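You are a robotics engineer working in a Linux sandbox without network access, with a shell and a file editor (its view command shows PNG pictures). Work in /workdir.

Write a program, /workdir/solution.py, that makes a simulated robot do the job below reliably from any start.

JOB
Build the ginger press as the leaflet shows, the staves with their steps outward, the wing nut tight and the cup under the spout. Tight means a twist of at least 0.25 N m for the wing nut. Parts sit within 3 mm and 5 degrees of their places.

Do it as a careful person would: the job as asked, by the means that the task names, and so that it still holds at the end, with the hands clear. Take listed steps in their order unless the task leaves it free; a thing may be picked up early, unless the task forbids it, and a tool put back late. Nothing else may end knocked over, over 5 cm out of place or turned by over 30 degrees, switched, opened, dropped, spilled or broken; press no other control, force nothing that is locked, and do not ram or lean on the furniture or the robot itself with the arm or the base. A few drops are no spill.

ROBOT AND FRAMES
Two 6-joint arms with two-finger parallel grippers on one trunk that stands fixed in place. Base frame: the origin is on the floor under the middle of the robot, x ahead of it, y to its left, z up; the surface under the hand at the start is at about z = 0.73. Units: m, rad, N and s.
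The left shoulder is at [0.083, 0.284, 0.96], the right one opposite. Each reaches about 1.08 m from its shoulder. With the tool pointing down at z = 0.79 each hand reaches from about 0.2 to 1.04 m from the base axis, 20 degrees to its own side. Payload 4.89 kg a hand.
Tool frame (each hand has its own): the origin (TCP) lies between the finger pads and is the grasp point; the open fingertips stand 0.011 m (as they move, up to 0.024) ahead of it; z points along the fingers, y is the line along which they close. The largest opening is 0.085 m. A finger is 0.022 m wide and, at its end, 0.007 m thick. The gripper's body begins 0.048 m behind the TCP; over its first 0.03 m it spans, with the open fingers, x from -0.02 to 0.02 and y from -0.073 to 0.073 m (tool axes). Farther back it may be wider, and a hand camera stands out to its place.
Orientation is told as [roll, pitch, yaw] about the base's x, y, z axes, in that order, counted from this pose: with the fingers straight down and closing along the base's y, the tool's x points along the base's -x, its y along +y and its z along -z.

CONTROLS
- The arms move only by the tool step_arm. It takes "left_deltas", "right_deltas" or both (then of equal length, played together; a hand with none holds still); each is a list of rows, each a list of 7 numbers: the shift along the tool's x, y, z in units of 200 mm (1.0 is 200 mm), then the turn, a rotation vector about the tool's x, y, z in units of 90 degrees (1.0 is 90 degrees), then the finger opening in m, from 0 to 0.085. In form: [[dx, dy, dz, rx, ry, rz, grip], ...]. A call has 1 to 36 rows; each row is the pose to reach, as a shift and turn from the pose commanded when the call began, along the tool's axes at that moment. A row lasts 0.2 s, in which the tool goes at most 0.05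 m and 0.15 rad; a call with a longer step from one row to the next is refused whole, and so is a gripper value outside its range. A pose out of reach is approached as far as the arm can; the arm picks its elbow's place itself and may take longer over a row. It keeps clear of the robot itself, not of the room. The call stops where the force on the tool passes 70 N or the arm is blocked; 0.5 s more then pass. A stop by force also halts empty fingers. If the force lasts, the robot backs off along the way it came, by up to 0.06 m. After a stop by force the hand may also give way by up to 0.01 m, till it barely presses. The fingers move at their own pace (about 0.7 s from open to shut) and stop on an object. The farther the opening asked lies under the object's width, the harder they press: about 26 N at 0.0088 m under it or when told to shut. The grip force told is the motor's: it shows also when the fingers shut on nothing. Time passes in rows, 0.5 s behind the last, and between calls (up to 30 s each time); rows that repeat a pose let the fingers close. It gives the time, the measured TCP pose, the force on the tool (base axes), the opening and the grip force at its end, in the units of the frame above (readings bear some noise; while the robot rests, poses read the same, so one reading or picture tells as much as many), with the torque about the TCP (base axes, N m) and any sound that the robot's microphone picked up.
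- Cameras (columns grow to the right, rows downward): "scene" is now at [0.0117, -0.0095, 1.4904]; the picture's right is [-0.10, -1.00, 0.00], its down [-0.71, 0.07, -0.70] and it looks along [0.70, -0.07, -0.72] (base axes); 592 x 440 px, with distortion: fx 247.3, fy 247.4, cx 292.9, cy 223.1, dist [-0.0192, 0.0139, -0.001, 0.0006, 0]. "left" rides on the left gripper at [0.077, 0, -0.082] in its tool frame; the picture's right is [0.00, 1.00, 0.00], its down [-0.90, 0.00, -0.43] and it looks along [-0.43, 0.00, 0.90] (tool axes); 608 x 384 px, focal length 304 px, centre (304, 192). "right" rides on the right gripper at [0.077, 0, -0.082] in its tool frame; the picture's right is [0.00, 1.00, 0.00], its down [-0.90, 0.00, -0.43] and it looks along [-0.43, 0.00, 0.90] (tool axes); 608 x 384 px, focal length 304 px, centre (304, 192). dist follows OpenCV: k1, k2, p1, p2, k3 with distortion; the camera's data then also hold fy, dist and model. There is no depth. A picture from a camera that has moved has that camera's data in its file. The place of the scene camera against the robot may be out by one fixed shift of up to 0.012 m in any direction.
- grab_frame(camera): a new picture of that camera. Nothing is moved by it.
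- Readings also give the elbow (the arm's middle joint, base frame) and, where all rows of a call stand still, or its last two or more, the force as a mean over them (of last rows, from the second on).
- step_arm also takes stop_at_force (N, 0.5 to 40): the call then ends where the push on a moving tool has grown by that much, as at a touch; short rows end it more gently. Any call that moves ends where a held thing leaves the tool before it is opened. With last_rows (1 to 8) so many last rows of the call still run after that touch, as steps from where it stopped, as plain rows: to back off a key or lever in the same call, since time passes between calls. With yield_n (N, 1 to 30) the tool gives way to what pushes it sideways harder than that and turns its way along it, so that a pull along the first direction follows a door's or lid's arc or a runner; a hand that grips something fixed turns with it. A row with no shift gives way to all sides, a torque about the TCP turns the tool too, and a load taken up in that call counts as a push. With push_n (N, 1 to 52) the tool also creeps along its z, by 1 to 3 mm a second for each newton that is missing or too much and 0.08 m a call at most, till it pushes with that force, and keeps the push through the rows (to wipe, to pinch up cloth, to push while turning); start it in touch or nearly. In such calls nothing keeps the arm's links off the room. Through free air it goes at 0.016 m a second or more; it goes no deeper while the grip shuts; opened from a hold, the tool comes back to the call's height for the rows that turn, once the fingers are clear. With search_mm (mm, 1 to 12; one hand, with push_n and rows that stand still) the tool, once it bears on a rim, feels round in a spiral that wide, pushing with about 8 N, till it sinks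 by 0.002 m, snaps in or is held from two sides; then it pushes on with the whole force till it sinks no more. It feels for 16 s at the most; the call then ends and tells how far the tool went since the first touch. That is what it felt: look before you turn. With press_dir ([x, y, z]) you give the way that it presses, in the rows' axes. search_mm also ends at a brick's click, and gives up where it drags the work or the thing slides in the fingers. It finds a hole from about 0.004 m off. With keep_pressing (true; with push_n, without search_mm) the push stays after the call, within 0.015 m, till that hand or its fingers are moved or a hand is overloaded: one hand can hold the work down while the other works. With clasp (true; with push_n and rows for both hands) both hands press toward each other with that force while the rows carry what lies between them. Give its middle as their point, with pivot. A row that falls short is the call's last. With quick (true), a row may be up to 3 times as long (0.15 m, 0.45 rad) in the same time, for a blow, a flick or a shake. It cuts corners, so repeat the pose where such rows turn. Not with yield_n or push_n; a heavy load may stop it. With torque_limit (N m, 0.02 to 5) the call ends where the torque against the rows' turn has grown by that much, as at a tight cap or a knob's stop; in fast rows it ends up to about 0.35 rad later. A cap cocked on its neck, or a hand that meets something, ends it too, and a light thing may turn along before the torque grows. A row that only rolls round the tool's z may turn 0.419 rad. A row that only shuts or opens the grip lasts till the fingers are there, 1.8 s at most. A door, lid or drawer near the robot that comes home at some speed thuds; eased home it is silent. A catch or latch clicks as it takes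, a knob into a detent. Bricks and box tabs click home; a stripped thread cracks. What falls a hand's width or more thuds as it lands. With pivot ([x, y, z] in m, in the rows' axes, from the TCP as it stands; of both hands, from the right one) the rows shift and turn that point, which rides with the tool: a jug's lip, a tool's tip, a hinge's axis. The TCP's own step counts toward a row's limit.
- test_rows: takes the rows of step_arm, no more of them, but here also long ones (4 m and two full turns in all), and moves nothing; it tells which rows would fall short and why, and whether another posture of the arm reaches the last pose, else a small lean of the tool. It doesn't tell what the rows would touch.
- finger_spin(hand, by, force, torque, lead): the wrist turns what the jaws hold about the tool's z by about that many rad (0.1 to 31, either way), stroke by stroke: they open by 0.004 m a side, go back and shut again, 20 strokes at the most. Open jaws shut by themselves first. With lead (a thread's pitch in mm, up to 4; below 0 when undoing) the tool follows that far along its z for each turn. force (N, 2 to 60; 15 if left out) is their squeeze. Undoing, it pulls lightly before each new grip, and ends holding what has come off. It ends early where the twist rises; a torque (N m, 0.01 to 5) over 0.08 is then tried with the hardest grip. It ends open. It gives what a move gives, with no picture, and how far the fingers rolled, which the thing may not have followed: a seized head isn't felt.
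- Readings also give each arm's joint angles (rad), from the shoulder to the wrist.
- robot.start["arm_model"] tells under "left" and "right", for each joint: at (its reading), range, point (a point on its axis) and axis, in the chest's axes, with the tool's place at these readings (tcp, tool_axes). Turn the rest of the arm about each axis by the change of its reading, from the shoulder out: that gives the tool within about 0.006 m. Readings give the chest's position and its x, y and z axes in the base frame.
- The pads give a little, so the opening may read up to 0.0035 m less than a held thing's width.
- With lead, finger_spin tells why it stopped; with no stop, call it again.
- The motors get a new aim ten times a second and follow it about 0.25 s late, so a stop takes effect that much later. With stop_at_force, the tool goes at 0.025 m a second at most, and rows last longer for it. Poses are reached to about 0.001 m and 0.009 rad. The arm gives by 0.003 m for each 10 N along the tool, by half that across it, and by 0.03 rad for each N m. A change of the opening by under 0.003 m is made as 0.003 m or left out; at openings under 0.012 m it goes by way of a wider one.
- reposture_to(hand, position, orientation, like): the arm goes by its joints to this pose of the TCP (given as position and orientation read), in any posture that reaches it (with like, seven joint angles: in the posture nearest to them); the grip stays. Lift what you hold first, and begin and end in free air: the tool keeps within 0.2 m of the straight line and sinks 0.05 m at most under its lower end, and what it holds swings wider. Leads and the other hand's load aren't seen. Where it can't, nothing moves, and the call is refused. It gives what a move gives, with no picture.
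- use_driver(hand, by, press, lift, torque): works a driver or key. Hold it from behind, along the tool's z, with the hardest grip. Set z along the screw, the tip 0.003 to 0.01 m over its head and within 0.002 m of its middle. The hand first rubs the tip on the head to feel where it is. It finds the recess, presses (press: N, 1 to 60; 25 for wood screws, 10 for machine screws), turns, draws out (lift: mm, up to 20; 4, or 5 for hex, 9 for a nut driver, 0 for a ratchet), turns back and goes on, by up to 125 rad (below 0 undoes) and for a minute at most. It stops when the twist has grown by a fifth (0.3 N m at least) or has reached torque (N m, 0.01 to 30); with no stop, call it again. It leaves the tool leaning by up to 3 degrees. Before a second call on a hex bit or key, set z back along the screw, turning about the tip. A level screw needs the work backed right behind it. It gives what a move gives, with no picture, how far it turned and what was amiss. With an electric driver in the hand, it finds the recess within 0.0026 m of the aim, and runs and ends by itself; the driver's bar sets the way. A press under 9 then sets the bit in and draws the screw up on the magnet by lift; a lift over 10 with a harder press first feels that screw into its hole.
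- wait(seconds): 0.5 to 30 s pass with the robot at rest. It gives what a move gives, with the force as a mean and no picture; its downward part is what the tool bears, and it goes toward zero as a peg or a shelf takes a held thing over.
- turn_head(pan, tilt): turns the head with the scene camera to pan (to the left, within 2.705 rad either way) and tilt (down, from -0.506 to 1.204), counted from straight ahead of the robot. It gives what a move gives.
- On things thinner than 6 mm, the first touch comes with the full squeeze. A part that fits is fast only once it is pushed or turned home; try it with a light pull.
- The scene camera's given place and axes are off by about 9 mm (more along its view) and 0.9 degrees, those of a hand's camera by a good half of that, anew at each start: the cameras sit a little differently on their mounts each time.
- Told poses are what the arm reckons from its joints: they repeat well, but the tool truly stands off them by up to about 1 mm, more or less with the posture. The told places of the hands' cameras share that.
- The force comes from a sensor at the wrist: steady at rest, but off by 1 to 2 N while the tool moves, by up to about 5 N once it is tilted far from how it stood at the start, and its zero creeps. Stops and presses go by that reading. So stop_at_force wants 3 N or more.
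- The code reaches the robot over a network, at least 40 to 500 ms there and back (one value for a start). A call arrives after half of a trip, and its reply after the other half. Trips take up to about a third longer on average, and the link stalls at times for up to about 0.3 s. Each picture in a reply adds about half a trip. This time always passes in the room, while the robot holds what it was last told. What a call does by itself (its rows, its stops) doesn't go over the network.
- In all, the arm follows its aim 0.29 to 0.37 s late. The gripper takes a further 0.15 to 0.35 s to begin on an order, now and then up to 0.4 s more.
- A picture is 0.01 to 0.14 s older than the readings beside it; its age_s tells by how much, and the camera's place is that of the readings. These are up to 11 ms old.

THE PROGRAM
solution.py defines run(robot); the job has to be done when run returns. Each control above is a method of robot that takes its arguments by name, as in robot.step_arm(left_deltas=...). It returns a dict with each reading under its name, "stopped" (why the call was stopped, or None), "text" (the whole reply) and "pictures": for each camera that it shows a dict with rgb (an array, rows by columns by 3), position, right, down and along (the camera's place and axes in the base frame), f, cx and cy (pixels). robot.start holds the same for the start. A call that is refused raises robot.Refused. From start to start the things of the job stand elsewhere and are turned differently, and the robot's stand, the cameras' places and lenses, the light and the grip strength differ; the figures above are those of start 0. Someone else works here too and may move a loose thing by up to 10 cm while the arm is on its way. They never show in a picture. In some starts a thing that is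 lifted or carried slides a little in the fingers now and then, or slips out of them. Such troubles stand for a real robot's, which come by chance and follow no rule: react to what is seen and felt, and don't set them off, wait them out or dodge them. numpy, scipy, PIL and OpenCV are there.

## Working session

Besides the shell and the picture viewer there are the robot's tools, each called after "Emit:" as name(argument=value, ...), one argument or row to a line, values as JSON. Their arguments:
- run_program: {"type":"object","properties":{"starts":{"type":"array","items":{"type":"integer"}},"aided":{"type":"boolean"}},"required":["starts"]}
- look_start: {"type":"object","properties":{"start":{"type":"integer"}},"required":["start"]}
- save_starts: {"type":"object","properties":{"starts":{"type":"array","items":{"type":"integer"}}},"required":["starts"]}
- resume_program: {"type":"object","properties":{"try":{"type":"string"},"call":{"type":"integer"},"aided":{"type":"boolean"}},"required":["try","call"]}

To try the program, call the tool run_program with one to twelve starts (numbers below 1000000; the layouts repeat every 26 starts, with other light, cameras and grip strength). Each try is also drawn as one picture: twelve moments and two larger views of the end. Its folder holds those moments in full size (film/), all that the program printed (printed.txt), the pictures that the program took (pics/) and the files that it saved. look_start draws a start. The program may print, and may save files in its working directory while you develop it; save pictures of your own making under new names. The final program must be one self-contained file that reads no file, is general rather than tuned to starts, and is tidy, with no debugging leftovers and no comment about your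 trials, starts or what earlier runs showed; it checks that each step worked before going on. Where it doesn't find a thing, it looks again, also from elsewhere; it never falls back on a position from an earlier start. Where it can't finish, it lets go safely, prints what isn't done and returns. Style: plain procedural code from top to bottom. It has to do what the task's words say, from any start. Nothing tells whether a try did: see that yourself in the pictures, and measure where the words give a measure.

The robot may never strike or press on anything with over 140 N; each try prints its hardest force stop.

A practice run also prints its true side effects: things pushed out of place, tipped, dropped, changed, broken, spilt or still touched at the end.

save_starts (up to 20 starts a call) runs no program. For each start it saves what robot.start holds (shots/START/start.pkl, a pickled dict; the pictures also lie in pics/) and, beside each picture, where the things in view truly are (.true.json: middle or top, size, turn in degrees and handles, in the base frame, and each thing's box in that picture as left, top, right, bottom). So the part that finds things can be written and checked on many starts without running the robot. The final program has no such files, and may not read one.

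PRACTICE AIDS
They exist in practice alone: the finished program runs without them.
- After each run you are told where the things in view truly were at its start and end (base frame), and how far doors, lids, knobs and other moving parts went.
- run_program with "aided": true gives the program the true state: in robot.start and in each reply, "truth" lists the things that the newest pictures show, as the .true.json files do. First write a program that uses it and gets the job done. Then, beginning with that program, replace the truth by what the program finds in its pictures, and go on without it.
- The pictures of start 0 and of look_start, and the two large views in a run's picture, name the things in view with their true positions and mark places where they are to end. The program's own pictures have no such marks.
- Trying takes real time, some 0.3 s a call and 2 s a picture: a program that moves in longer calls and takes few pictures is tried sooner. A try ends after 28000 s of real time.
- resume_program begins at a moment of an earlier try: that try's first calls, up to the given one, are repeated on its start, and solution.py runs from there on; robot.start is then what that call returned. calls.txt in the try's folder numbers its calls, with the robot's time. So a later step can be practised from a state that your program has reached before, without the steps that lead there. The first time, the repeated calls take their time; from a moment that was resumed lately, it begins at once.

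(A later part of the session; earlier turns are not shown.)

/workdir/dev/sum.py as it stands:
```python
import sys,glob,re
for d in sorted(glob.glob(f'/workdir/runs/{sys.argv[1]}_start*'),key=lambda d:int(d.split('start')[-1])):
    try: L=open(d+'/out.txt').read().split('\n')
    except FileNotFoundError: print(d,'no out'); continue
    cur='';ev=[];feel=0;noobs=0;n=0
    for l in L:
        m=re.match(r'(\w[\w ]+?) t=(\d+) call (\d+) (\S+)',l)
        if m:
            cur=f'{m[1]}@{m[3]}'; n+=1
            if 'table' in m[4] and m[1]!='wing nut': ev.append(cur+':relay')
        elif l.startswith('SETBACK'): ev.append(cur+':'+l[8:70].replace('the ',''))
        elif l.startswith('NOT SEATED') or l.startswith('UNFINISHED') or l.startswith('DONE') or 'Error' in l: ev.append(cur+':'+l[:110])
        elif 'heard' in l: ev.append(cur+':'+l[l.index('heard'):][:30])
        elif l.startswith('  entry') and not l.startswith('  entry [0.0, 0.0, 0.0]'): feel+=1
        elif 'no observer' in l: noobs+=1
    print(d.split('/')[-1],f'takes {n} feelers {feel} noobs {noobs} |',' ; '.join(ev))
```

```bash
cd /workdir; cat src/p6_see.py
```

```text
# ---------------------------------------------------------------- finding the parts

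LYING = (0.015, 0.015, 0.0003, 0.003, 0.003, 0.3)
RACKED = (0.0006, 0.0006, 0.0003, 0.008, 0.008, 0.03)
LEANING = (0.002, 0.002, 0.001, 0.1, 0.1, 0.1)
FALLEN = (0.005, 0.005, 0.005, 0.15, 0.15, 0.15)
MAP_STEP = 0.002


def uncovered(view, things):
    """A mask of the pixels that show neither the hands nor any of the things."""
    height, width = view["rgb"].shape[:2]
    rays = rays_through(view, np.mgrid[1.5:height:4, 1.5:width:4].reshape(2, -1).T[:, ::-1])
    eye = view["camera"][:3, 3]
    free = np.isinf(first_hit(view["hands"], eye, rays, 0.003)) & np.isinf(first_hit(things, eye, rays, 0.004))
    return cv2.resize(np.float32(free).reshape(height // 4, width // 4), (width, height))


def table_map(job, view, z, things):
    """The picture as a map of the level z round the press: the grid, its log brightness and where that is to be seen."""
    xs, ys = job["press"][0, 3] + np.arange(-0.36, 0.42, MAP_STEP), np.arange(-0.8, 0.8, MAP_STEP)
    grid = np.stack(np.meshgrid(xs, ys, [z], indexing="ij"), -1)[:, :, 0]
    pixels = np.clip(project(view, grid.reshape(-1, 3)), -10, 2000).reshape(len(xs), len(ys), 2)
    free = uncovered(view, things)
    free[[0, -1]], free[:, [0, -1]] = 0, 0
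    return grid, sample(np.log(view["rgb"].mean(2) + 10), pixels), np.float32(sample(free, pixels) > 0.9)


def standing(job, *without):
    """The things that may hide a part."""
    return [item for item in room(job, *without) if item["model"] is not TABLE and item["model"] is not BOUND]


def is_over_table(job, point):
    return 0 < inland(job, point[0]) < 0.65 and abs(point[1] - job["press"][1, 3]) < HALF_TABLE


def find_leaflet(job, views):
    """Places the leaflet by its white lower edge; None if that doesn't show."""
    maps = [table_map(job, view, job["table z"], [job["fixtures"]["press"], job["fixtures"]["spindle"]]) for view in views]
    grid, steps, seen = maps[0][0], 0, 0
    for _, brightness, free in maps:
        free = free * np.roll(free, 3, 0) * np.roll(free, -3, 0)
        steps, seen = steps + np.clip(np.roll(brightness, -2, 0) - np.roll(brightness, 3, 0), 0, 0.25) * free, seen + free
    edge = np.float32((steps - 0.1 * seen) / (seen + 0.5))
    edge[grid[..., 0] < job["press"][0, 3] + 0.09] = 0
    best = (0.0, None)
    for yaw in np.arange(-30, 30.1, 1.0) * DEG:
        kernel = np.zeros((141, 281), np.float32)
        along = np.arange(-130, 131)
        rows, columns = np.round([70 - along * np.sin(yaw), 140 + along * np.cos(yaw)]).astype(int)
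        kernel[rows, columns] = np.where(np.abs(along) * MAP_STEP < 0.21, 1, -1)
        _, score, _, (column, row) = cv2.minMaxLoc(cv2.filter2D(edge, -1, kernel, borderType=cv2.BORDER_CONSTANT))
        best = max(best, (score, flat(*grid[row, column], yaw)), key=lambda entry: entry[0])
    return best[1] if best[0] > 6 else None


def patch_guesses(job, view, model, colour, ways, turns, things):
    """Poses for the patches of the colour that are about the model's size: for each way to lie, the turns that suit best."""
    mask = colour_mask(view, colour)
    patches = cv2.morphologyEx(np.uint8(mask * uncovered(view, things) > 0.5), cv2.MORPH_CLOSE, np.ones((3, 3)))
    _, _, stats, centres = cv2.connectedComponentsWithStats(patches)
    guesses = []
    for area, centre in zip(stats[1:, 4], centres[1:]):
        spot = on_level(view, centre, job["table z"] + model["middle"][2])[0]
        size = model["radius"] * view["f"] / ((spot - view["camera"][:3, 3]) @ view["camera"][:3, 2])
        if not (0.15 * size ** 2 < area < 5 * size ** 2 and is_over_table(job, spot)):
            continue
        sight = window(view, thing(model, frame(spot - model["middle"])), things, mask)
        for number, way in enumerate(ways):
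            spot = on_level(view, centre, job["table z"] + carry(way, model["middle"])[2])[0]
            options = [thing(model, flat(spot[0], spot[1], job["table z"], yaw) @ way)
                       for yaw in np.arange(0, 360 / (turns if number == 0 else 1), 15) * DEG]
            scores = np.array([overlap(view, item, *sight)[0] for item in options])
            guesses += [options[k] for k in np.argsort(-scores)[:2] if scores[k] > 0.3]
    return guesses


def ring_guesses(job, view, name, things, rise=0.0):
    """Poses for a hoop where the picture shows a circle of its size, turned so that its ears lie on edges."""
    model, z = KINDS[name]["model"], job["table z"] + rise
    grid, brightness, free = table_map(job, view, z + model["high"][2], things)
    slope = cv2.Sobel(brightness, cv2.CV_32F, 0, 1) + 1j * cv2.Sobel(brightness, cv2.CV_32F, 1, 0)
    lines = slope ** 2 / (np.abs(slope) ** 2 + 0.2) * free
    offsets = np.mgrid[-30:31, -30:31] * MAP_STEP
    band = np.abs(np.hypot(*offsets) - model["high"][1] + 0.0023) < 0.004
    kernel = np.exp(2j * np.arctan2(offsets[1], offsets[0])) * band / band.sum()
    score = sum(cv2.filter2D(np.float32(pick(lines)), -1, np.float32(pick(kernel))) for pick in (np.real, np.imag))
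    ears = model["edges"][(np.abs(model["edges"][:, 0]) > model["high"][1] + 0.003) & (model["edges"][:, 8] > 0)]
    guesses = []
    for _ in range(3):
        _, peak, _, (column, row) = cv2.minMaxLoc(score)
        if peak < 0.2:
            break
        score[max(row - 10, 0):row + 11, max(column - 10, 0):column + 11] = 0
        if not is_over_table(job, grid[row, column]):
            continue
        poses = [flat(*grid[row, column, :2], z, yaw) for yaw in np.arange(0, 180, 3) * DEG]
        strengths = []
        for pose in poses:
            cells = (carry(pose, ears[:, :3])[:, :2] - grid[0, 0, :2]) / MAP_STEP
            found = sample(np.float32(np.dstack([lines.real, lines.imag])), cells[:, ::-1]) @ (1, 1j)
            strengths.append(np.real(found / (ears[:, 9:12] @ pose[:2, :3].T @ (1, 1j)) ** 2).mean())
        guesses.append(thing(model, poses[np.argmax(strengths)]))
    return guesses


def hoop_evidence(views, item, blockers, dark, share):
    """How sure a hoop is, by the share of its edges found; on the table its top must also be as dark or bright as it should."""
    share *= 1.4 if dark else 1.15
    if item.get("state") in ("held", "placed"):
        return share
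    angles = np.arange(120) * 3 * DEG
    top = np.c_[np.cos(angles), np.sin(angles), 0 * angles] * (item["model"]["high"][1] - 0.0023) + 0.014 * UP
    top, shades = carry(item["pose"], top), []
    for view in views:
        seen = top[in_sight(view, top, blockers)]
        if len(seen):
            shades.extend(sample(view["light"][..., 1], project(view, seen)))
    return share if len(shades) > 8 and (np.median(shades) < 0.16) == dark else 0.0


def turn_of_ears(views, hoop, blockers):
    """The turn about its axis that lays the hoop's ears best on the pictures' edges."""
    edges = hoop["model"]["edges"]
    ears = dict(hoop["model"], edges=edges[np.abs(edges[:, 0]) > hoop["model"]["high"][1] + 0.002])

    def score(turn):
        total = -4 * abs(turn)
        for view in views:
            _, pixels, normals, _ = visible_edges(view, thing(ears, hoop["pose"] @ flat(0, 0, 0, turn)), blockers)
            reach = max(1.2, 0.0012 * view["f"] / norm(middle_of(hoop) - view["camera"][:3, 3]))
            if len(pixels):
                offsets, weights = find_edges(view["light"], pixels, normals, reach)
                total += (weights * (np.abs(offsets) < reach) - 0.35).sum()
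        return total

    return max(np.arange(-24, 25, 2) * DEG, key=score)


def right_way_round(views, cup, blockers):
    """The cup as posed or end for end, whichever suits the pictures: only at its open end does the rim outshine the inside."""
    height, votes = cup["model"]["high"][2], 0.0
    for view in views:
        facing = unit(view["camera"][:3, 3] - middle_of(cup)) @ cup["pose"][:3, 2]
        rim, inside = (carry(cup["pose"], np.c_[circle(radius), np.full(32, height * (facing > 0))]) for radius in (0.0231, 0.0198))
        seen = in_sight(view, rim, blockers) & in_sight(view, inside, blockers)
        if abs(facing) > 0.3 and seen.sum() > 16:
            rim, inside = (sample(view["rgb"], project(view, points[seen])).max(1) + 8 for points in (rim, inside))
            votes += np.sign(facing) * np.clip(np.median(np.log(rim / inside)) - 0.2, -0.2, 0.2)
    return cup if votes >= 0 else dict(cup, pose=cup["pose"] @ frame(height * UP, (np.pi, 0, 0)))


def judge(views, name, item, blockers, spread=LYING, axes=None, reaches=(7, 4, 2.5, 1.5)):
    """Fits a part to the pictures from a guess. Gives its pose and how sure that is, from 0 to about 1."""
    colour = KINDS[name]["colour"]
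    guess, (item, share) = item["pose"], fit_pose(views, item, blockers, spread, colour, axes, reaches)
    if KINDS[name]["turns"] == ROUND:
        item = dict(item, pose=item["pose"] @ flat(0, 0, 0, -yaw_of(inverse(guess) @ item["pose"])))
    if name == "cup" and item.get("state") not in ("held", "placed"):
        item = right_way_round(views, item, blockers)
    if colour is not None:
        return item["pose"], float(np.sqrt(share * evidence(views, item, blockers, colour)))
    turn = turn_of_ears(views, item, blockers) if share > 0.25 else 0.0
    if abs(turn) > 3 * DEG:
        turned = dict(item, pose=item["pose"] @ flat(0, 0, 0, turn))
        item, share = fit_pose(views, turned, blockers, spread, None, axes, (2.5, 1.5))
    return item["pose"], hoop_evidence(views, item, blockers, name == "wide hoop", share)


def search(job, views, name, *without):
    """All poses at which the pictures show an unknown part of this kind, the surest first."""
    sort, things, found = KINDS[name], standing(job, *without), []
    for view in views:
        if sort["colour"] is None:
            guesses = ring_guesses(job, view, name, things)
        else:
            guesses = patch_guesses(job, view, sort["model"], sort["colour"], sort["rests"], sort["turns"], things)
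        for item in guesses:
            showing = [other for other in views if in_sight(other, middle_of(item)[None], things)[0] or other is view]
            item = fit_pose([view], item, things, LYING, sort["colour"], reaches=(7, 4))[0]
            pose, sureness = judge(showing, name, item, things)
            if sureness > 0.5 and distance(thing(sort["model"], pose), things, 0.0) > -0.003:
                found.append((sureness, pose))
    kept = []
    for _, pose in sorted(found, key=lambda entry: -entry[0]):
        item = thing(sort["model"], pose)
        if distance(item, kept, 0.0) > -0.001 and all(norm(middle_of(item) - middle_of(other)) > 0.008 for other in kept):
            kept.append(item)
    return [item["pose"] for item in kept]


def rack_with(holes):
    """The model of the rack with staves in these holes, their steps along its x."""
    return body(*RACK["solids"], *[solid for hole in holes for solid in stave(pose=RACK_HOLES[hole], step=0.003)])


def beside_rack(job):
    return [item for item in standing(job) if item["model"] is not RACK and "hole" not in item]


def set_rack(job, pose):
    job["fixtures"]["rack"] = thing(RACK, pose)
    for item in job["parts"]:
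        if "hole" in item:
            item.update(pose=pose @ RACK_HOLES[item["hole"]], state="loose")


def find_rack(job, views, holes):
    """The pose of the rack that has staves in these holes; None if it doesn't show."""
    model, things, found = rack_with(holes), beside_rack(job), []
    for view in views:
        for item in patch_guesses(job, view, model, RACK_COLOUR, rests(model, (0, 0)), 2, things)[:2]:
            item = fit_pose([view], item, things, LYING, RACK_COLOUR, reaches=(24, 12, 6))[0]
            showing = [other for other in views if in_sight(other, middle_of(item)[None], things)[0] or other is view]
            found.append((evidence(showing, item, things, RACK_COLOUR), item, showing))
    if not found:
        return None
    _, item, showing = max(found, key=lambda entry: entry[0])
    item = fit_pose(showing, item, things, LYING, RACK_COLOUR)[0]
    if evidence(showing, item, things, RACK_COLOUR) < 0.7:
        return None
    fits = [fit_pose(showing, thing(model, item["pose"] @ flat(0, 0, 0, yaw)), things, LYING, reaches=(2.5, 1.5))
            for yaw in (0, np.pi)]
    return max(fits, key=lambda fit: fit[1])[0]["pose"]


def votes(view, name, things, points):
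    """For each point: 1 where the picture shows the part's colour and no known thing explains it, -1 where it shows another."""
    mask, eye = colour_mask(view, KINDS[name]["colour"])[1::2, 1::2], view["camera"][:3, 3]
    rays = rays_through(view, np.mgrid[1:2 * mask.shape[0]:2, 1:2 * mask.shape[1]:2].reshape(2, -1).T[:, ::-1])
    depths = np.array([first_hit([item], eye, rays, 0.0015) for item in things])
    shades, explained = np.log(view["rgb"][1::2, 1::2].reshape(-1, 3) + 15), np.zeros(len(rays))
    for number, item in enumerate(things):
        own = (depths.argmin(0) == number) & np.isfinite(depths[number])
        if own.any():
            unlike = np.linalg.norm(shades[own] - np.median(shades[own], 0), axis=1)
            explained[own] = 1 if item["model"] is LEAFLET or item.get("name") == name else np.clip(2.5 - unlike / 0.2, 0, 1)
    depth = np.minimum(np.minimum(depths.min(0), first_hit(view["hands"], eye, rays, 0.003)), 9)
    layers = np.dstack([mask * (2 - explained.reshape(mask.shape)) - 1, depth.reshape(mask.shape)])
    cells = np.floor(project(view, points) / 2).astype(int)
    inside = np.all((cells >= 0) & (cells < mask.shape[::-1]), axis=1)
    vote, depth = layers[cells[:, 1] * inside, cells[:, 0] * inside].T
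    return vote * inside * ((points - eye) @ view["camera"][:3, 2] < depth)


def carved_guesses(job, views, name, things, spot):
    """Poses in which the part would fill the lumps of its colour that the pictures agree on round the spot."""
    model, step, random = KINDS[name]["model"], 0.003, np.random.default_rng(0)
    corner = np.array([spot[0] - 0.18, spot[1] - 0.18, job["table z"] + 0.001])
    cells = np.mgrid[0:120, 0:120, 0:60]
    space = sum(votes(view, name, things, corner + step * cells.reshape(3, -1).T) for view in views)
    space = space.reshape(cells.shape[1:])
    lumps, count = ndimage.label(ndimage.gaussian_filter(space, 0.7) > max(1.3, 0.4 * len(views)))
    sizes, guesses = ndimage.sum(space, lumps, np.arange(1, count + 1)), []
    for lump in [k + 1 for k in np.argsort(-sizes)[:4] if sizes[k] > 60]:
        turns = Rotation.random(1500, random)
        middles = np.tile(cells[:, lumps == lump].mean(1), (1500, 1))
        for spread in (0.2, 0.12, 0.07, 0.04, 0.0):
            points = middles[:, None] + filling(name) @ turns.as_matrix().transpose(0, 2, 1) / step
            scores = ndimage.map_coordinates(space, points.reshape(-1, 3).T, order=1, cval=-2).reshape(len(middles), -1)
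            best = np.repeat(np.argsort(-scores.mean(1))[:20], 30)
            turns = Rotation.from_rotvec(random.normal(0, spread, (600, 3))) * turns[best]
            middles = middles[best] + random.normal(0, 8 * spread, (600, 3))
        guesses.append(frame(corner + step * middles[0], turns[0].as_rotvec()) @ frame(-model["middle"]))
    return guesses


def levelled(job, name, guess):
    """The pose nearest to the guess in which the part lies level on the table or on the rack."""
    sort = KINDS[name]
    turn, rest = min(((pose @ inverse(rest), rest) for pose in variants(name, guess) for rest in sort["rests"]),
                     key=lambda entry: tilt_of(entry[0]))
    x, y, z = carry(guess, sort["model"]["middle"]) - carry(rest, sort["model"]["middle"])
    return flat(x, y, job["table z"] + RACK["high"][2] * (z > job["table z"] + RACK["high"][2] / 2), yaw_of(turn)) @ rest


def could_lie(job, item, pose):
    """Whether the part would touch something at this pose, yet lie in nothing but the rack's holes or the disc's slots."""
    posed, things = thing(item["model"], pose), room(job, item)
    fits_hole = item["name"] == "stave" and abs(pose[2, 2]) > 0.6
    solid = [other for other in things if not (fits_hole and (other["model"] is RACK or other["model"] is PRESS))]
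    return distance(posed, things, 0.005) < 0.004 and distance(posed, solid, 0.0) > -0.004


def jiggled(job, model, pose):
    """The pose shifted and turned by chance, so that the model's corners move by a few millimetres."""
    half, middle = (model["high"] - model["low"]) / 2, frame(model["middle"])
    turn = job["dice"].normal(0, 0.005 / np.sqrt(half @ half - half ** 2))
    return pose @ middle @ frame(job["dice"].normal(0, 0.0015, 3), turn) @ inverse(middle)


def identify(job, views, item, guesses):
    """The best fit of the part, lying in any way, near one of the guessed poses: its pose and how sure that is."""
    name, things, best = item["name"], standing(job, item), (None, 0.0)
    for _ in range(3):
        rough = [judge(views, name, dict(item, pose=guess), things, FALLEN) for guess in guesses]
        for (guess, _), swap in product(sorted(rough, key=lambda fit: -fit[1])[:2], lookalikes(name)):
            for start, spread, bonus in ((guess @ swap, FALLEN, 0.0), (levelled(job, name, guess @ swap), LYING, 0.05)):
                pose, sureness = judge(views, name, dict(item, pose=start), things, spread)
                if sureness + bonus > best[1] and could_lie(job, item, pose):
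                    best = (pose, sureness + bonus)
        say("    identify", name, len(guesses), round(best[1], 2))
        if not 0.35 < best[1] < 0.72:
            break
        guesses = [jiggled(job, item["model"], best[0]) for _ in range(16)]
    return best


def without_rack(job, view):
    """The view with the rack's own brown taken out of its colours, since it would pass for a stave's."""
    brown = colour_mask(view, RACK_COLOUR) > 0.5
    covered = uncovered(view, []) - uncovered(view, [item for item in room(job) if item["model"] is RACK]) > 0.5
    if np.sum(brown & covered) < 400:
        return view
    yellower = view["hue"] - np.median(view["hue"][brown & covered])
    unlike = np.clip(np.maximum(yellower - 4, -20 - yellower) / 3, 0, 1)
    return dict(view, saturation=view["saturation"] * np.where(covered, unlike, 1))


def refit_neighbours(job, views, item, spot):
    """Corrects the poses of the racked staves round the spot that a falling part has pushed aslant."""
    for other in parts_in(job, "loose"):
        if other is item or "hole" not in other or norm((middle_of(other) - spot)[:2]) > 0.15:
            continue
        things = standing(job, other)
        fits = [judge(views, "stave", dict(other, pose=other["pose"] @ frame(turn=turn)), things, LEANING, other["pose"])
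                for turn in [np.zeros(3)] + [8 * DEG * level(angle * DEG) for angle in range(0, 360, 45)]]
        upright = judge(views, "stave", other, things, RACKED, reaches=(2.5, 1.5))[1]
        pose, sureness = max(fits, key=lambda fit: fit[1])
        if sureness > max(upright + 0.1, 0.55) and tilt_of(pose) > 3 * DEG:
            say("    aslant", other["hole"], round(upright, 2), round(sureness, 2), round(tilt_of(pose) / DEG, 1))
            other["pose"] = pose
            del other["hole"]


def search_round(job, views, item, spot, radius, guesses):
    """Looks in pictures from several sides for a part that may have fallen on or against something near the spot."""
    views = [without_rack(job, view) for view in views]
    refit_neighbours(job, views, item, spot)
    things = standing(job, item)
    if KINDS[item["name"]]["colour"] is None:
        found = [guess["pose"] for view in views for rise in (0, 0.012, 0.025)
                 for guess in ring_guesses(job, view, item["name"], things, rise)]
    else:
        found = carved_guesses(job, views, item["name"], things, spot)
    found = [pose for pose in guesses + found if norm((middle_of(dict(item, pose=pose)) - spot)[:2]) < radius]
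    pose, sureness = identify(job, views, item, found)
    item.update(dict(pose=pose, state="loose") if sureness > 0.55 else dict(state="lost"))
    say("  search_round", item["name"], item["state"], round(sureness, 2), pose is not None and (middle_of(dict(item, pose=pose)).round(4).tolist(), pose[2, :3].round(2).tolist(), round(yaw_of(pose) / DEG)))


def bare_table(job, views):
    """Spots in front of and beside the press that have nothing round them but bare table and known things."""
    seen, strange = 0, 0
    for view in views:
        grid, brightness, free = table_map(job, view, job["table z"], standing(job))
        seen, strange = seen + free, strange + free * (np.abs(brightness - np.median(brightness[free > 0])) > 0.7)
    clutter = cv2.morphologyEx(np.uint8(strange > 0.7 * seen), cv2.MORPH_OPEN, np.ones((9, 9)))
    bare = cv2.distanceTransform(1 - clutter, cv2.DIST_L2, 3) * MAP_STEP > 0.06
    bare &= (inland(job, grid[..., 0]) > 0.065) & (grid[..., 0] < job["press"][0, 3] + 0.095) & (np.abs(grid[..., 1]) < 0.36)
    return grid[4::10, ::10][bare[4::10, ::10]]


def survey(job, hand, twist=0.0):
    """Pictures of this hand's half of the table; twist turns the viewpoints, to see it from elsewhere."""
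    (x, y), side, views = job["press"][:2, 3], HANDS[hand], []
    for spot, heading, slant, roll, reach in (((x + 0.15, y), -65, 30, -45, 0.42), ((x + 0.1, 0.36 * side), 0, 15, 0, 0.4),
                                              ((x - 0.12, 0.36 * side), 0, 5, 0, 0.4), ((x - 0.15, 0.06 * side), -20, 10, 0, 0.36)):
        pose = viewpoint(job, hand, np.array([*spot, job["table z"]]), heading * DEG * side + twist,
                         slant * DEG + abs(twist) / 3, roll * DEG * side, reach)
        if pose is not None:
            go(job, hand, pose)
            views.append(take_view(job, hand))
    return views


def parts_in(job, state):
    return [item for item in job["parts"] if item["state"] == state]


def take_stock(job, views):
    """Checks the loose parts against new pictures, and looks on the table in them for the lost ones."""
    if any("hole" in item for item in parts_in(job, "lost")):
        rack = find_rack(job, views, [item["hole"] for item in job["parts"] if "hole" in item])
        if rack is not None:
            set_rack(job, rack)
    for item in parts_in(job, "loose"):
        things, points = standing(job, item), carry(item["pose"], item["model"]["points"])
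        showing = [view for view in views if "hole" not in item and in_sight(view, points, things).mean() > 0.8]
        if showing and judge(showing, item["name"], item, things)[1] < 0.35:
            item["state"] = "lost"
    for name in KINDS:
        missing = [item for item in parts_in(job, "lost") if item["name"] == name and "hole" not in item]
        found = [pose for pose in (search(job, views, name) if missing else ())
                 if all(norm(pose[:3, 3] - decoy) > 0.03 for item in missing for decoy in item.get("decoys", ()))]
        for item, pose in zip(missing, found):
            item.update(pose=pose, state="loose")


def look_at(job, spot, turn, slant, reach):
    """A picture of the spot, from the nearer hand if it can, turned aside from its bearing; none if neither can."""
    for hand in sorted(HANDS, key=lambda side: -spot[1] * HANDS[side]):
        job["grip"][hand] = FULL_OPENING
        pose = viewpoint(job, hand, spot, bearing(hand, spot) + turn * DEG, slant * DEG, 0.0, reach)
        if pose is not None:
            go(job, hand, pose)
            return [take_view(job, hand)]
    return []


def look_round(job, item, spot):
    """Looks for a lost part round the spot, from more and more sides."""
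    spot, views = np.array([*spot[:2], job["table z"] + 0.02]), []
    for turn, slant in ((0, 15), (-60, 35), (60, 35), (0, 45), (-110, 30), (110, 30)):
        if item["state"] == "lost":
            views += look_at(job, spot, turn, slant, 0.32)
            take_stock(job, views[-2:])
        if item["state"] == "lost" and "hole" not in item and len(views) >= 3:
            over_goal = [shifted(item["goal"], UP * rise) for rise in np.arange(0, 0.08, 0.008) if "goal" in item]
            search_round(job, views, item, spot, 0.22, over_goal)


def inspect(job, item):
    """Looks closely at a part from three sides, to make sure how it lies and which way round."""
    spot = middle_of(item)
    views = [view for turn, slant in ((-65, 50), (0, 20), (65, 50)) for view in look_at(job, spot, turn, slant, 0.19)]
    if len(views) > 1:
        search_round(job, views, item, spot, 0.05, [item["pose"]])


def look_for_lost(job):
    """Looks for the lost parts: first round where they were last, then over the whole table and from other sides."""
    missing = [(item, item["pose"]) for item in parts_in(job, "lost") if item["pose"] is not None]
    for item, _ in missing:
        look_round(job, item, middle_of(item))
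    for twist in (0, 40 * DEG, -40 * DEG):
        for hand in HANDS:
            if parts_in(job, "lost"):
                job["grip"][hand] = FULL_OPENING
                take_stock(job, survey(job, hand, twist))
    for item in parts_in(job, "lost"):
        for aside in (0, 0.2, -0.2):
            look_round(job, item, job["press"][:3, 3] + (-0.08, aside, 0))
    if parts_in(job, "lost"):
        raise Unfinished("not found: " + ", ".join(sorted({item["name"] for item in parts_in(job, "lost")})))
    for item, last_pose in missing:
        if "hole" not in item:
            inspect(job, item)
        if item["state"] == "lost":
            item.update(decoys=item.get("decoys", []) + [item["pose"][:3, 3]], pose=last_pose)
    if parts_in(job, "lost"):
        raise Setback("what was seen from afar is another thing")


def get_bearings(job):
    """Finds the press, calibrates both hand cameras on it and finds the leaflet, the rack and all parts."""
    find_press(job)
    ahead = flat(job["press"][0, 3], 0, job["table z"])
    job["fixtures"].update(unexplored=thing(body(box(-0.4, 0.4, -0.8, 0.8, 0, 0.09, step=1)), ahead),
                           leaflet=thing(body(box(0.18, 0.4, -0.8, 0.8, 0, 0.3, step=1)), ahead))
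    views = []
    for hand in HANDS:
        calibrate(job, hand, first=not views)
        views += survey(job, hand)
    del job["fixtures"]["unexplored"]
    leaflet = find_leaflet(job, views)
    if leaflet is not None:
        job["fixtures"]["leaflet"] = thing(LEAFLET, leaflet)
    take_stock(job, views)
    look_for_lost(job)
    job["bare spots"] = bare_table(job, views)
```

```bash
cd /workdir; cat dev/dbg.py dev/lib.py dev/v.py dev/audit.py; python3 dev/sum.py 021 2>&1 | cut -c1-220 | head -90
```

```text
import pickle as _pk, time as _tm, traceback as _tb
_N=[0]; _TRUTH=[None]
def say(*a):
    with open('out.txt','a') as f: print(*[np.round(x,4).tolist() if isinstance(x,(np.ndarray,float)) else x for x in a],file=f)
class Spy:
    def __init__(s,r): s.r=r; s.Refused=r.Refused; s.start=r.start; s.n=0
    def __getattr__(s,k):
        def f(**kw):
            out=getattr(s.r,k)(**kw); s.n+=1
            if k=='grab_frame': _TRUTH[0]=out.get('truth')
            else:
                t=out['text']; extra=[l for l in t.split('\n') if any(w in l for w in ('thud','click','crack','short','sound','heard'))]
                if out.get('stopped') or extra: say('   #',s.n,k,'STOP '+str(out['stopped'])[:90] if out.get('stopped') else '',' | '.join(extra)[:200])
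            return out
        return f
def describe(st):
    T0=st['start']@st['grasp']; T1=st['goal']@st['grasp']; h=st['hand']; tip=carry(st['grasp'],(0,0,fingertip(st['width'])-.004))
    return '%s c=%.2f w=%.1f at %s lean %d/%d up%d sp %d/%d roll %d/%d op %.1f drop %.1f rel %.1f'%(h[0],st['cost'],st['width']*1e3,(tip*1e3).round().astype(int).tolist(),np.arccos(min(1,-T0[2,2]))/DEG+.5,np.arccos(min(1,-T1[2,2]))/DEG+.5,T1[2,0]>0.01,posture(h,T0)['spare']*1e3,posture(h,T1)['spare']*1e3,posture(h,T0)['roll']/DEG,posture(h,T1)['roll']/DEG,st['opening']*1e3,st['drop']*1e3,st['release']*1e3)
def _state(job):
    return dict(tool=dict(job['tool']),aim=dict(job['aim']),grip=dict(job['grip']),width=dict(job['width']),press=job.get('press'),clock=job['reply']['clock'],tag=job.get('tag'),call=job['robot'].n,
                parts=[{k:x for k,x in p.items() if k!='model'} for p in job['parts']],fixtures={k:x['pose'] for k,x in job['fixtures'].items()},offset=dict(job['offset']),mount=dict(job['mount']),zoom=dict(job['zoom']))
_take_view=take_view
def take_view(job,hand):
    v=_take_view(job,hand); v['n']=_N[0]; _N[0]+=1
    with open('views.pkl','ab') as f:
        _pk.dump(dict(_state(job),n=v['n'],hand=hand,told=v['told'],camera=v['camera'],f=v['f'],told_f=v['told_f'],centre=v['centre'],rgb=cv2.imencode('.png',v['rgb'].astype(np.uint8))[1],truth=_TRUTH[0]),f)
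    if job.get('tag') not in ('cal','survey'): say('    v%d'%v['n'],hand[0],'call',job['robot'].n)
    return v
_survey=survey; _calibrate=calibrate; _run=run
def survey(job,*a,**k):
    t=job.get('tag'); job['tag']='survey'; out=_survey(job,*a,**k); job['tag']=t; return out
def calibrate(job,*a,**k):
    job['tag']='cal'; return _calibrate(job,*a,**k)
def save_state(job,name):
    with open('states.pkl','ab') as f: _pk.dump(dict(_state(job),bare=job['bare spots'],place=name),f)
_take=take
def take(job,step):
    save_state(job,step['item']['name']); return _take(job,step)
def run(robot):
    try: _run(Spy(robot))
    except Exception: say(_tb.format_exc())
import time,pickle,glob,sys,json,os
exec(''.join(open(f).read() for f in sorted(glob.glob('/workdir/src/p*.py'))))
def rdir(tag): return sorted(glob.glob(f'/workdir/runs/*{tag}'))[-1]
def load(tag,which=None):
    out=[]
    with open(rdir(tag)+'/views.pkl','rb') as f:
        while True:
            try: v=pickle.load(f)
            except EOFError: break
            if which is None or v['n'] in which or v['tag'] in which:
                rgb=cv2.imdecode(v['rgb'],1).astype(np.float32); v['rgb']=rgb; v['light']=(rgb/max(np.percentile(rgb,70),1))**2.2
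                v['hands']=[hand_at(v['tool'][s],v['width'][s]) for s in HANDS]; out.append(v)
    return out
def pic(v,pts=(),sc=1,crop=None,text=None,rot=True,gamma=.75):
    im=(255*(v['rgb'][...,::-1]/255.)**gamma).astype(np.uint8); o=np.zeros(2)
    if crop is not None:
        cx,cy,w,h=crop; cx=round(cx); cy=round(cy); im=cv2.getRectSubPix(np.ascontiguousarray(im),(w,h),(cx-.5,cy-.5)); o=np.array([cx-w/2,cy-h/2])
    im=cv2.resize(im,None,fx=sc,fy=sc,interpolation=cv2.INTER_CUBIC if sc>1 else cv2.INTER_AREA)
    for k,P in enumerate(pts):
        for u in np.asarray(P).reshape(-1,2)-o: cv2.circle(im,(int(((u[0]+.5)*sc-.5)*16),int(((u[1]+.5)*sc-.5)*16)),12,[(0,255,0),(255,255,0),(0,0,255),(255,0,255)][k%4],-1,cv2.LINE_AA,4)
    if rot: im=np.ascontiguousarray(im[::-1,::-1])
    cv2.putText(im,str(text if text is not None else f"{v['n']} {v['hand'][0]} {v['tag']}"),(4,15),0,.5,(0,255,255),1,cv2.LINE_AA); return im
def sheet(ims,cols,out='a'):
    ims=list(ims)
    while len(ims)%cols: ims.append(ims[0]*0)
    cv2.imwrite(f'/workdir/view/{out}.png',np.vstack([np.hstack(ims[i:i+cols]) for i in range(0,len(ims),cols)]))
NAMES={'stave':'stave','wide hoop':'wide hoop','narrow hoop':'narrow hoop','puck of grated ginger':'puck','pressing plate':'plate','pressing block':'block','thrust ring':'washer','juice cup':'cup','wing nut':'wing nut'}
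def truth(s):
    T={}
    for cam in ('scene','left','right'):
        for t in json.load(open(f'/workdir/shots/{s%26}/pics/000_{cam}.true.json'))['things']: T[(t['name'],tuple(np.round(t['centre'],3)))]=t
    return list(T.values())
def say(*a): print(*[np.round(x,4).tolist() if isinstance(x,(np.ndarray,float)) else x for x in a])
def job_of(v):
    job=dict(parts=[dict(p,model=KINDS[p['name']]['model']) for p in v['parts']],fixtures={},tool=v['tool'],aim=v.get('aim'),grip=v.get('grip'),width=v['width'],offset=v['offset'],mount=v['mount'],zoom=v['zoom'],load=dict.fromkeys(HANDS),dice=np.random.default_rng(0))
    set_press(job,v['press']); job['room in front']=.25; job['tries']=1
    for k,m in (('rack',RACK),('leaflet',LEAFLET)):
        if k in v['fixtures']: job['fixtures'][k]=thing(m,v['fixtures'][k])
    return job
def states(tag):
    S=[]
    with open(rdir(tag)+'/states.pkl','rb') as f:
        while True:
            try: S.append(pickle.load(f))
            except EOFError: return S
# v.py TAG n,n,... [name] [zoom px]: views with the believed poses drawn
exec(open('/workdir/dev/lib.py').read())
tag=sys.argv[1]; ns=[int(x) for x in sys.argv[2].split(',')]; name=sys.argv[3] if len(sys.argv)>3 else None; W=int(sys.argv[4]) if len(sys.argv)>4 else 0
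allv=load(tag,ns); ims=[]
for v in allv:
    job=job_of(v); items=[]
    for p in job['parts']:
        if p['pose'] is None or p['state']=='lost': continue
        if p['state']=='held':
            h=min(HANDS,key=lambda h:norm((v['tool'][h]@p['in hand'])[:3,3]-p['pose'][:3,3]))
            p['pose']=v['tool'][h]@p['in hand']
        if name in (None,'all',p['name']): items.append(p)
    pts=[visible_edges(v,p,[q for q in standing(job,p)])[1] for p in items] if name!='none' else []
    if W:
        held=[p for p in items if p['state']=='held'] or items
        c=min((project(v,middle_of(p)[None])[0] for p in held),key=lambda u:norm(u-(304,192)))
        ims.append(pic(v,pts,sc=450/W,crop=(*c,W,W)))
    else: ims.append(pic(v,pts))
sheet(ims,4 if W else 3)
# audit.py RUNNO: last truth vs places; sheet of last nut and cup pictures
exec(open('/workdir/dev/lib.py').read())
ims=[]
for d in sorted(glob.glob(f'/workdir/runs/{sys.argv[1]}_start*'),key=lambda d:int(d.split('start')[-1])):
    tag=d.split('/')[-1]; V=[]
    try:
        with open(d+'/views.pkl','rb') as f:
            while True: V.append(pickle.load(f))
    except (EOFError,FileNotFoundError): pass
    if not V: continue
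    P=V[-1]['press']; T=next((v['truth'] for v in V[::-1] if v['truth'] and sum(t['name'] in NAMES for t in v['truth'])>=16),None); bad=[]
    Z={'stave':[.025],'wide hoop':[.007],'narrow hoop':[.052],'puck':[.01,.03],'plate':[.054],'block':[.076]}
    for t in T or ():
        n=NAMES.get(t['name'])
        if n not in Z: continue
        c=carry(inverse(P),t['centre']); r=np.hypot(*c[:2]); dz=min(abs(c[2]-z) for z in Z[n]); yaw=t['yaw']*DEG-yaw_of(P)
        dy=wrap(yaw-np.arctan2(c[1],c[0])) if n=='stave' else wrap(yaw,np.pi) if 'hoop' in n else wrap(yaw-np.pi/2,np.pi) if n=='block' else 0
        dr=abs(r-.038) if n=='stave' else r; tilt=t['tilt'] if n in('stave','plate') else min(t['tilt'],180-t['tilt'])
        if dr>.0024 or dz>.002 or abs(dy)>3*DEG or tilt>2: bad.append(f"{n} dr{dr*1e3:.1f} dz{dz*1e3:.1f} yaw{dy/DEG:.0f} tilt{t['tilt']}")
    print(tag,'no truth' if not T else bad[:4] or 'ok')
    for name,at in (('screw',(0,0,.07)),('cup',(0,-.085,-.04))):
        c=[v for v in V if v['tag']==name] or V
        v=load(tag,[c[-1]['n']])[0]; u=np.clip(project(v,carry(P,[at]))[0],(110,110),(498,274)); ims.append(pic(v,sc=1.1,crop=(*u,220,220),text=tag[4:]+' '+str(v['tag'])))
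sheet(ims,8)
021_start21 takes 29 feelers 0 noobs 0 | puck@43:heard: thud ; puck@43:puck slipped out of right hand ; puck@80:puck slipped out of right hand ; puck@97:heard: thud ; puck@97:puck slipped out of left hand ; puck@120:rela
021_start22 takes 2 feelers 0 noobs 0 | puck@65:heard: thud ; puck@65:puck slipped out of right hand ; puck@65:there was no room to take puck ; puck@65:there was no room to take puck ; puck@65:there was no room to take p
021_start23 takes 28 feelers 0 noobs 0 | stave@81:heard: thud ; stave@81:stave slipped out of left hand ; stave@184:heard: thud ; stave@184:stave slipped out of left hand ; stave@200:relay ; stave@200:stave slipped out o
021_start24 takes 26 feelers 3 noobs 1 | stave@88:stave slipped out of right hand ; stave@105:stave slipped out of right hand ; stave@293:relay ; wide hoop@351:heard: thud ; wide hoop@351:wide hoop slipped out of left ha
021_start25 takes 31 feelers 0 noobs 1 | stave@111:heard: thud ; stave@111:stave slipped out of right hand ; stave@133:relay ; stave@148:stave slipped out of right hand ; stave@209:stave slipped out of left hand ; stave@
021_start31 takes 25 feelers 3 noobs 0 | stave@154:stave slipped out of left hand ; stave@272:stave slipped out of left hand ; block@413:block slipped out of right hand ; block@430:block slipped out of right hand ; block
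021_start34 takes 18 feelers 0 noobs 0 | puck@64:puck slipped out of right hand ; puck@82:puck isn't where it was ; stave@156:stave slipped out of left hand ; stave@172:relay ; stave@190:relay ; stave@294:stave slipped o
021_start37 takes 23 feelers 0 noobs 0 | stave@91:stave slipped out of left hand ; stave@248:stave slipped out of left hand ; stave@311:stave slipped out of left hand ; plate@414:plate slipped out of right hand ; cup@697
```

```bash
cd /workdir; python3 dev/audit.py 021; grep -v "^    v\|anchor" runs/021_start22/out.txt | cut -c1-200 | sed -n 1,70p; echo; grep -n "INJECT" runs/021_*/out.txt | cut -c1-120
```

```text
021_start21 ok
021_start22 ['stave dr341.7 dz61.0 yaw-127 tilt0', 'stave dr309.3 dz61.0 yaw-131 tilt0', 'stave dr277.6 dz61.0 yaw-136 tilt0', 'stave dr250.2 dz61.0 yaw-142 tilt0']
021_start23 ok
021_start24 ok
021_start25 ['stave dr0.1 dz0.9 yaw3 tilt0', 'puck dr3.0 dz0.9 yaw0 tilt0']
021_start31 ['puck dr2.5 dz0.0 yaw0 tilt0']
021_start34 ['stave dr128.7 dz99.3 yaw-96 tilt90', 'wide hoop dr191.0 dz80.3 yaw-88 tilt0', 'narrow hoop dr430.3 dz125.3 yaw-45 tilt0', 'plate dr494.2 dz120.3 yaw0 tilt0']
021_start37 ['puck dr3.1 dz1.0 yaw0 tilt0']
puck t=115 call 45 press r c=2.30 w=57.5 at [0, 0, 11] lean 30/30 up0 sp 421/144 roll 6/0 op 75.5 drop 6.0 rel 75.5
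  seen puck 0.75 [-0.7, -0.7, -0.2] [-0.0, 0.1, 0.0]
  grip 57.5 58.0 23.8 [0.2, 0.4, -0.4] [0.5, 0.1, 0.0]
  in hand 2 0.77 0.77 [-0.1, -0.7, 0.6] [-0.2, -0.0, 0.1] foot [0.6, -0.5, -0.5] w 58.0
  entry [0.0, 0.0, 0.0] off [0.6, -0.1, 102.5] False [-0.4, 0.7, -0.7]
  down 5.4 False [-0.8, 0.4, -0.2]
  seated 2 [0.81, 0.8, 0.8] [-0.7, -0.2, 0.5] [0.2, -0.6, -0.0]
puck t=187 call 65 press r c=2.58 w=57.5 at [0, 0, 11] lean 30/30 up0 sp 357/142 roll -7/0 op 75.5 drop 6.0 rel 75.5
  seen puck 0.76 [0.4, -0.5, -0.1] [0.0, 0.1, -0.0]
  grip 57.5 56.8 20.2 [-0.7, 1.0, 0.3] [0.2, -0.2, -0.9]
   # 73 step_arm  heard: thud
INJECT puck [0.9225, -0.1442, 0.9433]
SETBACK the puck slipped out of the right hand
    identify puck 2 0.77
  search_round puck loose 0.77 ([0.947, -0.1268, 0.7486], [-0.01, 0.01, 1.0], -151)
    identify puck 2 0.75
  search_round puck loose 0.75 ([0.9471, -0.1267, 0.7482], [0.0, 0.01, 1.0], -151)
  shove ('right', [0.925, -0.181, 0.768], [0.059, 0.059])
SETBACK there was no room to take the puck
    identify puck 2 0.73
  search_round puck loose 0.73 ([0.9863, -0.0783, 0.7401], [0.0, -0.0, 1.0], -79)
  shove None
SETBACK there was no room to take the puck
    identify puck 2 0.74
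  search_round puck loose 0.74 ([0.9865, -0.0779, 0.7399], [0.0, -0.0, 1.0], -73)
  shove None
SETBACK there was no room to take the puck
    identify puck 2 0.71
    identify puck 16 0.73
  search_round puck loose 0.73 ([0.9863, -0.0781, 0.7402], [0.0, 0.0, 1.0], -142)
  shove None
SETBACK there was no room to take the puck
    identify puck 2 0.74
  search_round puck loose 0.74 ([0.9865, -0.0782, 0.74], [0.0, -0.0, 1.0], -74)
  shove None
SETBACK there was no room to take the puck
    identify puck 2 0.71
    identify puck 16 0.73
  search_round puck loose 0.73 ([0.9865, -0.078, 0.74], [0.0, 0.0, 1.0], -152)
  shove None
SETBACK there was no room to take the puck
    identify puck 2 0.74
  search_round puck loose 0.74 ([0.9866, -0.0781, 0.74], [-0.0, -0.0, 1.0], -75)
  shove None
SETBACK there was no room to take the puck
    identify puck 2 0.72
    identify puck 16 0.73
  search_round puck loose 0.73 ([0.9864, -0.0782, 0.74], [0.0, 0.0, 1.0], -144)
  shove None
SETBACK there was no room to take the puck
    identify puck 2 0.74
  search_round puck loose 0.74 ([0.9863, -0.0781, 0.7401], [0.0, -0.0, 1.0], -76)
  shove None
SETBACK there was no room to take the puck
    identify puck 2 0.75
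  search_round puck loose 0.75 ([0.9865, -0.0781, 0.7399], [0.0, -0.0, 1.0], -76)
  shove None
SETBACK there was no room to take the puck
    identify puck 2 0.74
  search_round puck loose 0.74 ([0.9866, -0.0781, 0.74], [0.0, -0.0, 1.0], -74)
  shove None
SETBACK there was no room to take the puck
    identify puck 2 0.75
  search_round puck loose 0.75 ([0.9865, -0.0782, 0.74], [0.0, -0.0, 1.0], -70)
  shove None
SETBACK there was no room to take the puck
    identify puck 2 0.73
  search_round puck loose 0.73 ([0.9866, -0.0783, 0.7399], [-0.0, -0.0, 1.0], -76)
  shove None
SETBACK there was no room to take the puck

runs/021_start21/out.txt:46:INJECT puck [0.8558, -0.1061, 0.9718]
runs/021_start21/out.txt:64:INJECT puck [0.7156, -0.3209, 0.7594]
runs/021_start21/out.txt:77:INJECT puck [0.8218, -0.0504, 0.9533]
runs/021_start21/out.txt:100:INJECT stave [0.8596, -0.078, 0.8976]
runs/021_start22/out.txt:22:INJECT puck [0.9225, -0.1442, 0.9433]
runs/021_start23/out.txt:39:INJECT stave [0.8543, 0.158, 0.9098]
runs/021_start23/out.txt:120:INJECT stave [0.8696, 0.1141, 0.9794]
runs/021_start23/out.txt:132:INJECT stave [0.7053, 0.0827, 0.8176]
runs/021_start23/out.txt:359:INJECT wide hoop [0.7822, -0.0391, 0.9501]
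runs/021_start24/out.txt:38:INJECT stave [0.8118, -0.1572, 0.9033]
runs/021_start24/out.txt:55:INJECT stave [0.9063, -0.0743, 0.911]
runs/021_start24/out.txt:229:INJECT wide hoop [0.8633, 0.2101, 0.9612]
runs/021_start24/out.txt:361:INJECT washer [0.8066, -0.2407, 0.8083]
runs/021_start25/out.txt:56:INJECT stave [0.8508, 0.0566, 0.9192]
runs/021_start25/out.txt:80:INJECT stave [0.7272, -0.0432, 0.8656]
runs/021_start25/out.txt:125:INJECT stave [0.9223, 0.0176, 0.9689]
runs/021_start25/out.txt:138:INJECT stave [0.8227, 0.1283, 0.8584]
runs/021_start31/out.txt:93:INJECT stave [0.8492, -0.021, 0.8921]
runs/021_start31/out.txt:175:INJECT stave [0.7217, 0.2086, 0.8801]
runs/021_start31/out.txt:280:INJECT block [0.7871, -0.2256, 0.8086]
runs/021_start31/out.txt:292:INJECT block [0.8939, -0.2075, 0.8083]
runs/021_start34/out.txt:21:INJECT puck [0.9694, -0.1171, 0.8038]
runs/021_start34/out.txt:93:INJECT stave [0.8021, 0.2468, 0.9617]
runs/021_start34/out.txt:188:INJECT stave [0.8122, 0.3653, 0.8808]
runs/021_start34/out.txt:204:INJECT stave [0.8602, 0.2196, 0.8956]
runs/021_start37/out.txt:38:INJECT stave [0.8665, 0.1837, 0.8711]
runs/021_start37/out.txt:155:INJECT stave [0.7122, 0.3562, 0.8572]
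runs/021_start37/out.txt:208:INJECT stave [0.8023, 0.066, 0.9131]
runs/021_start37/out.txt:283:INJECT plate [0.9267, -0.1384, 0.7949]
```

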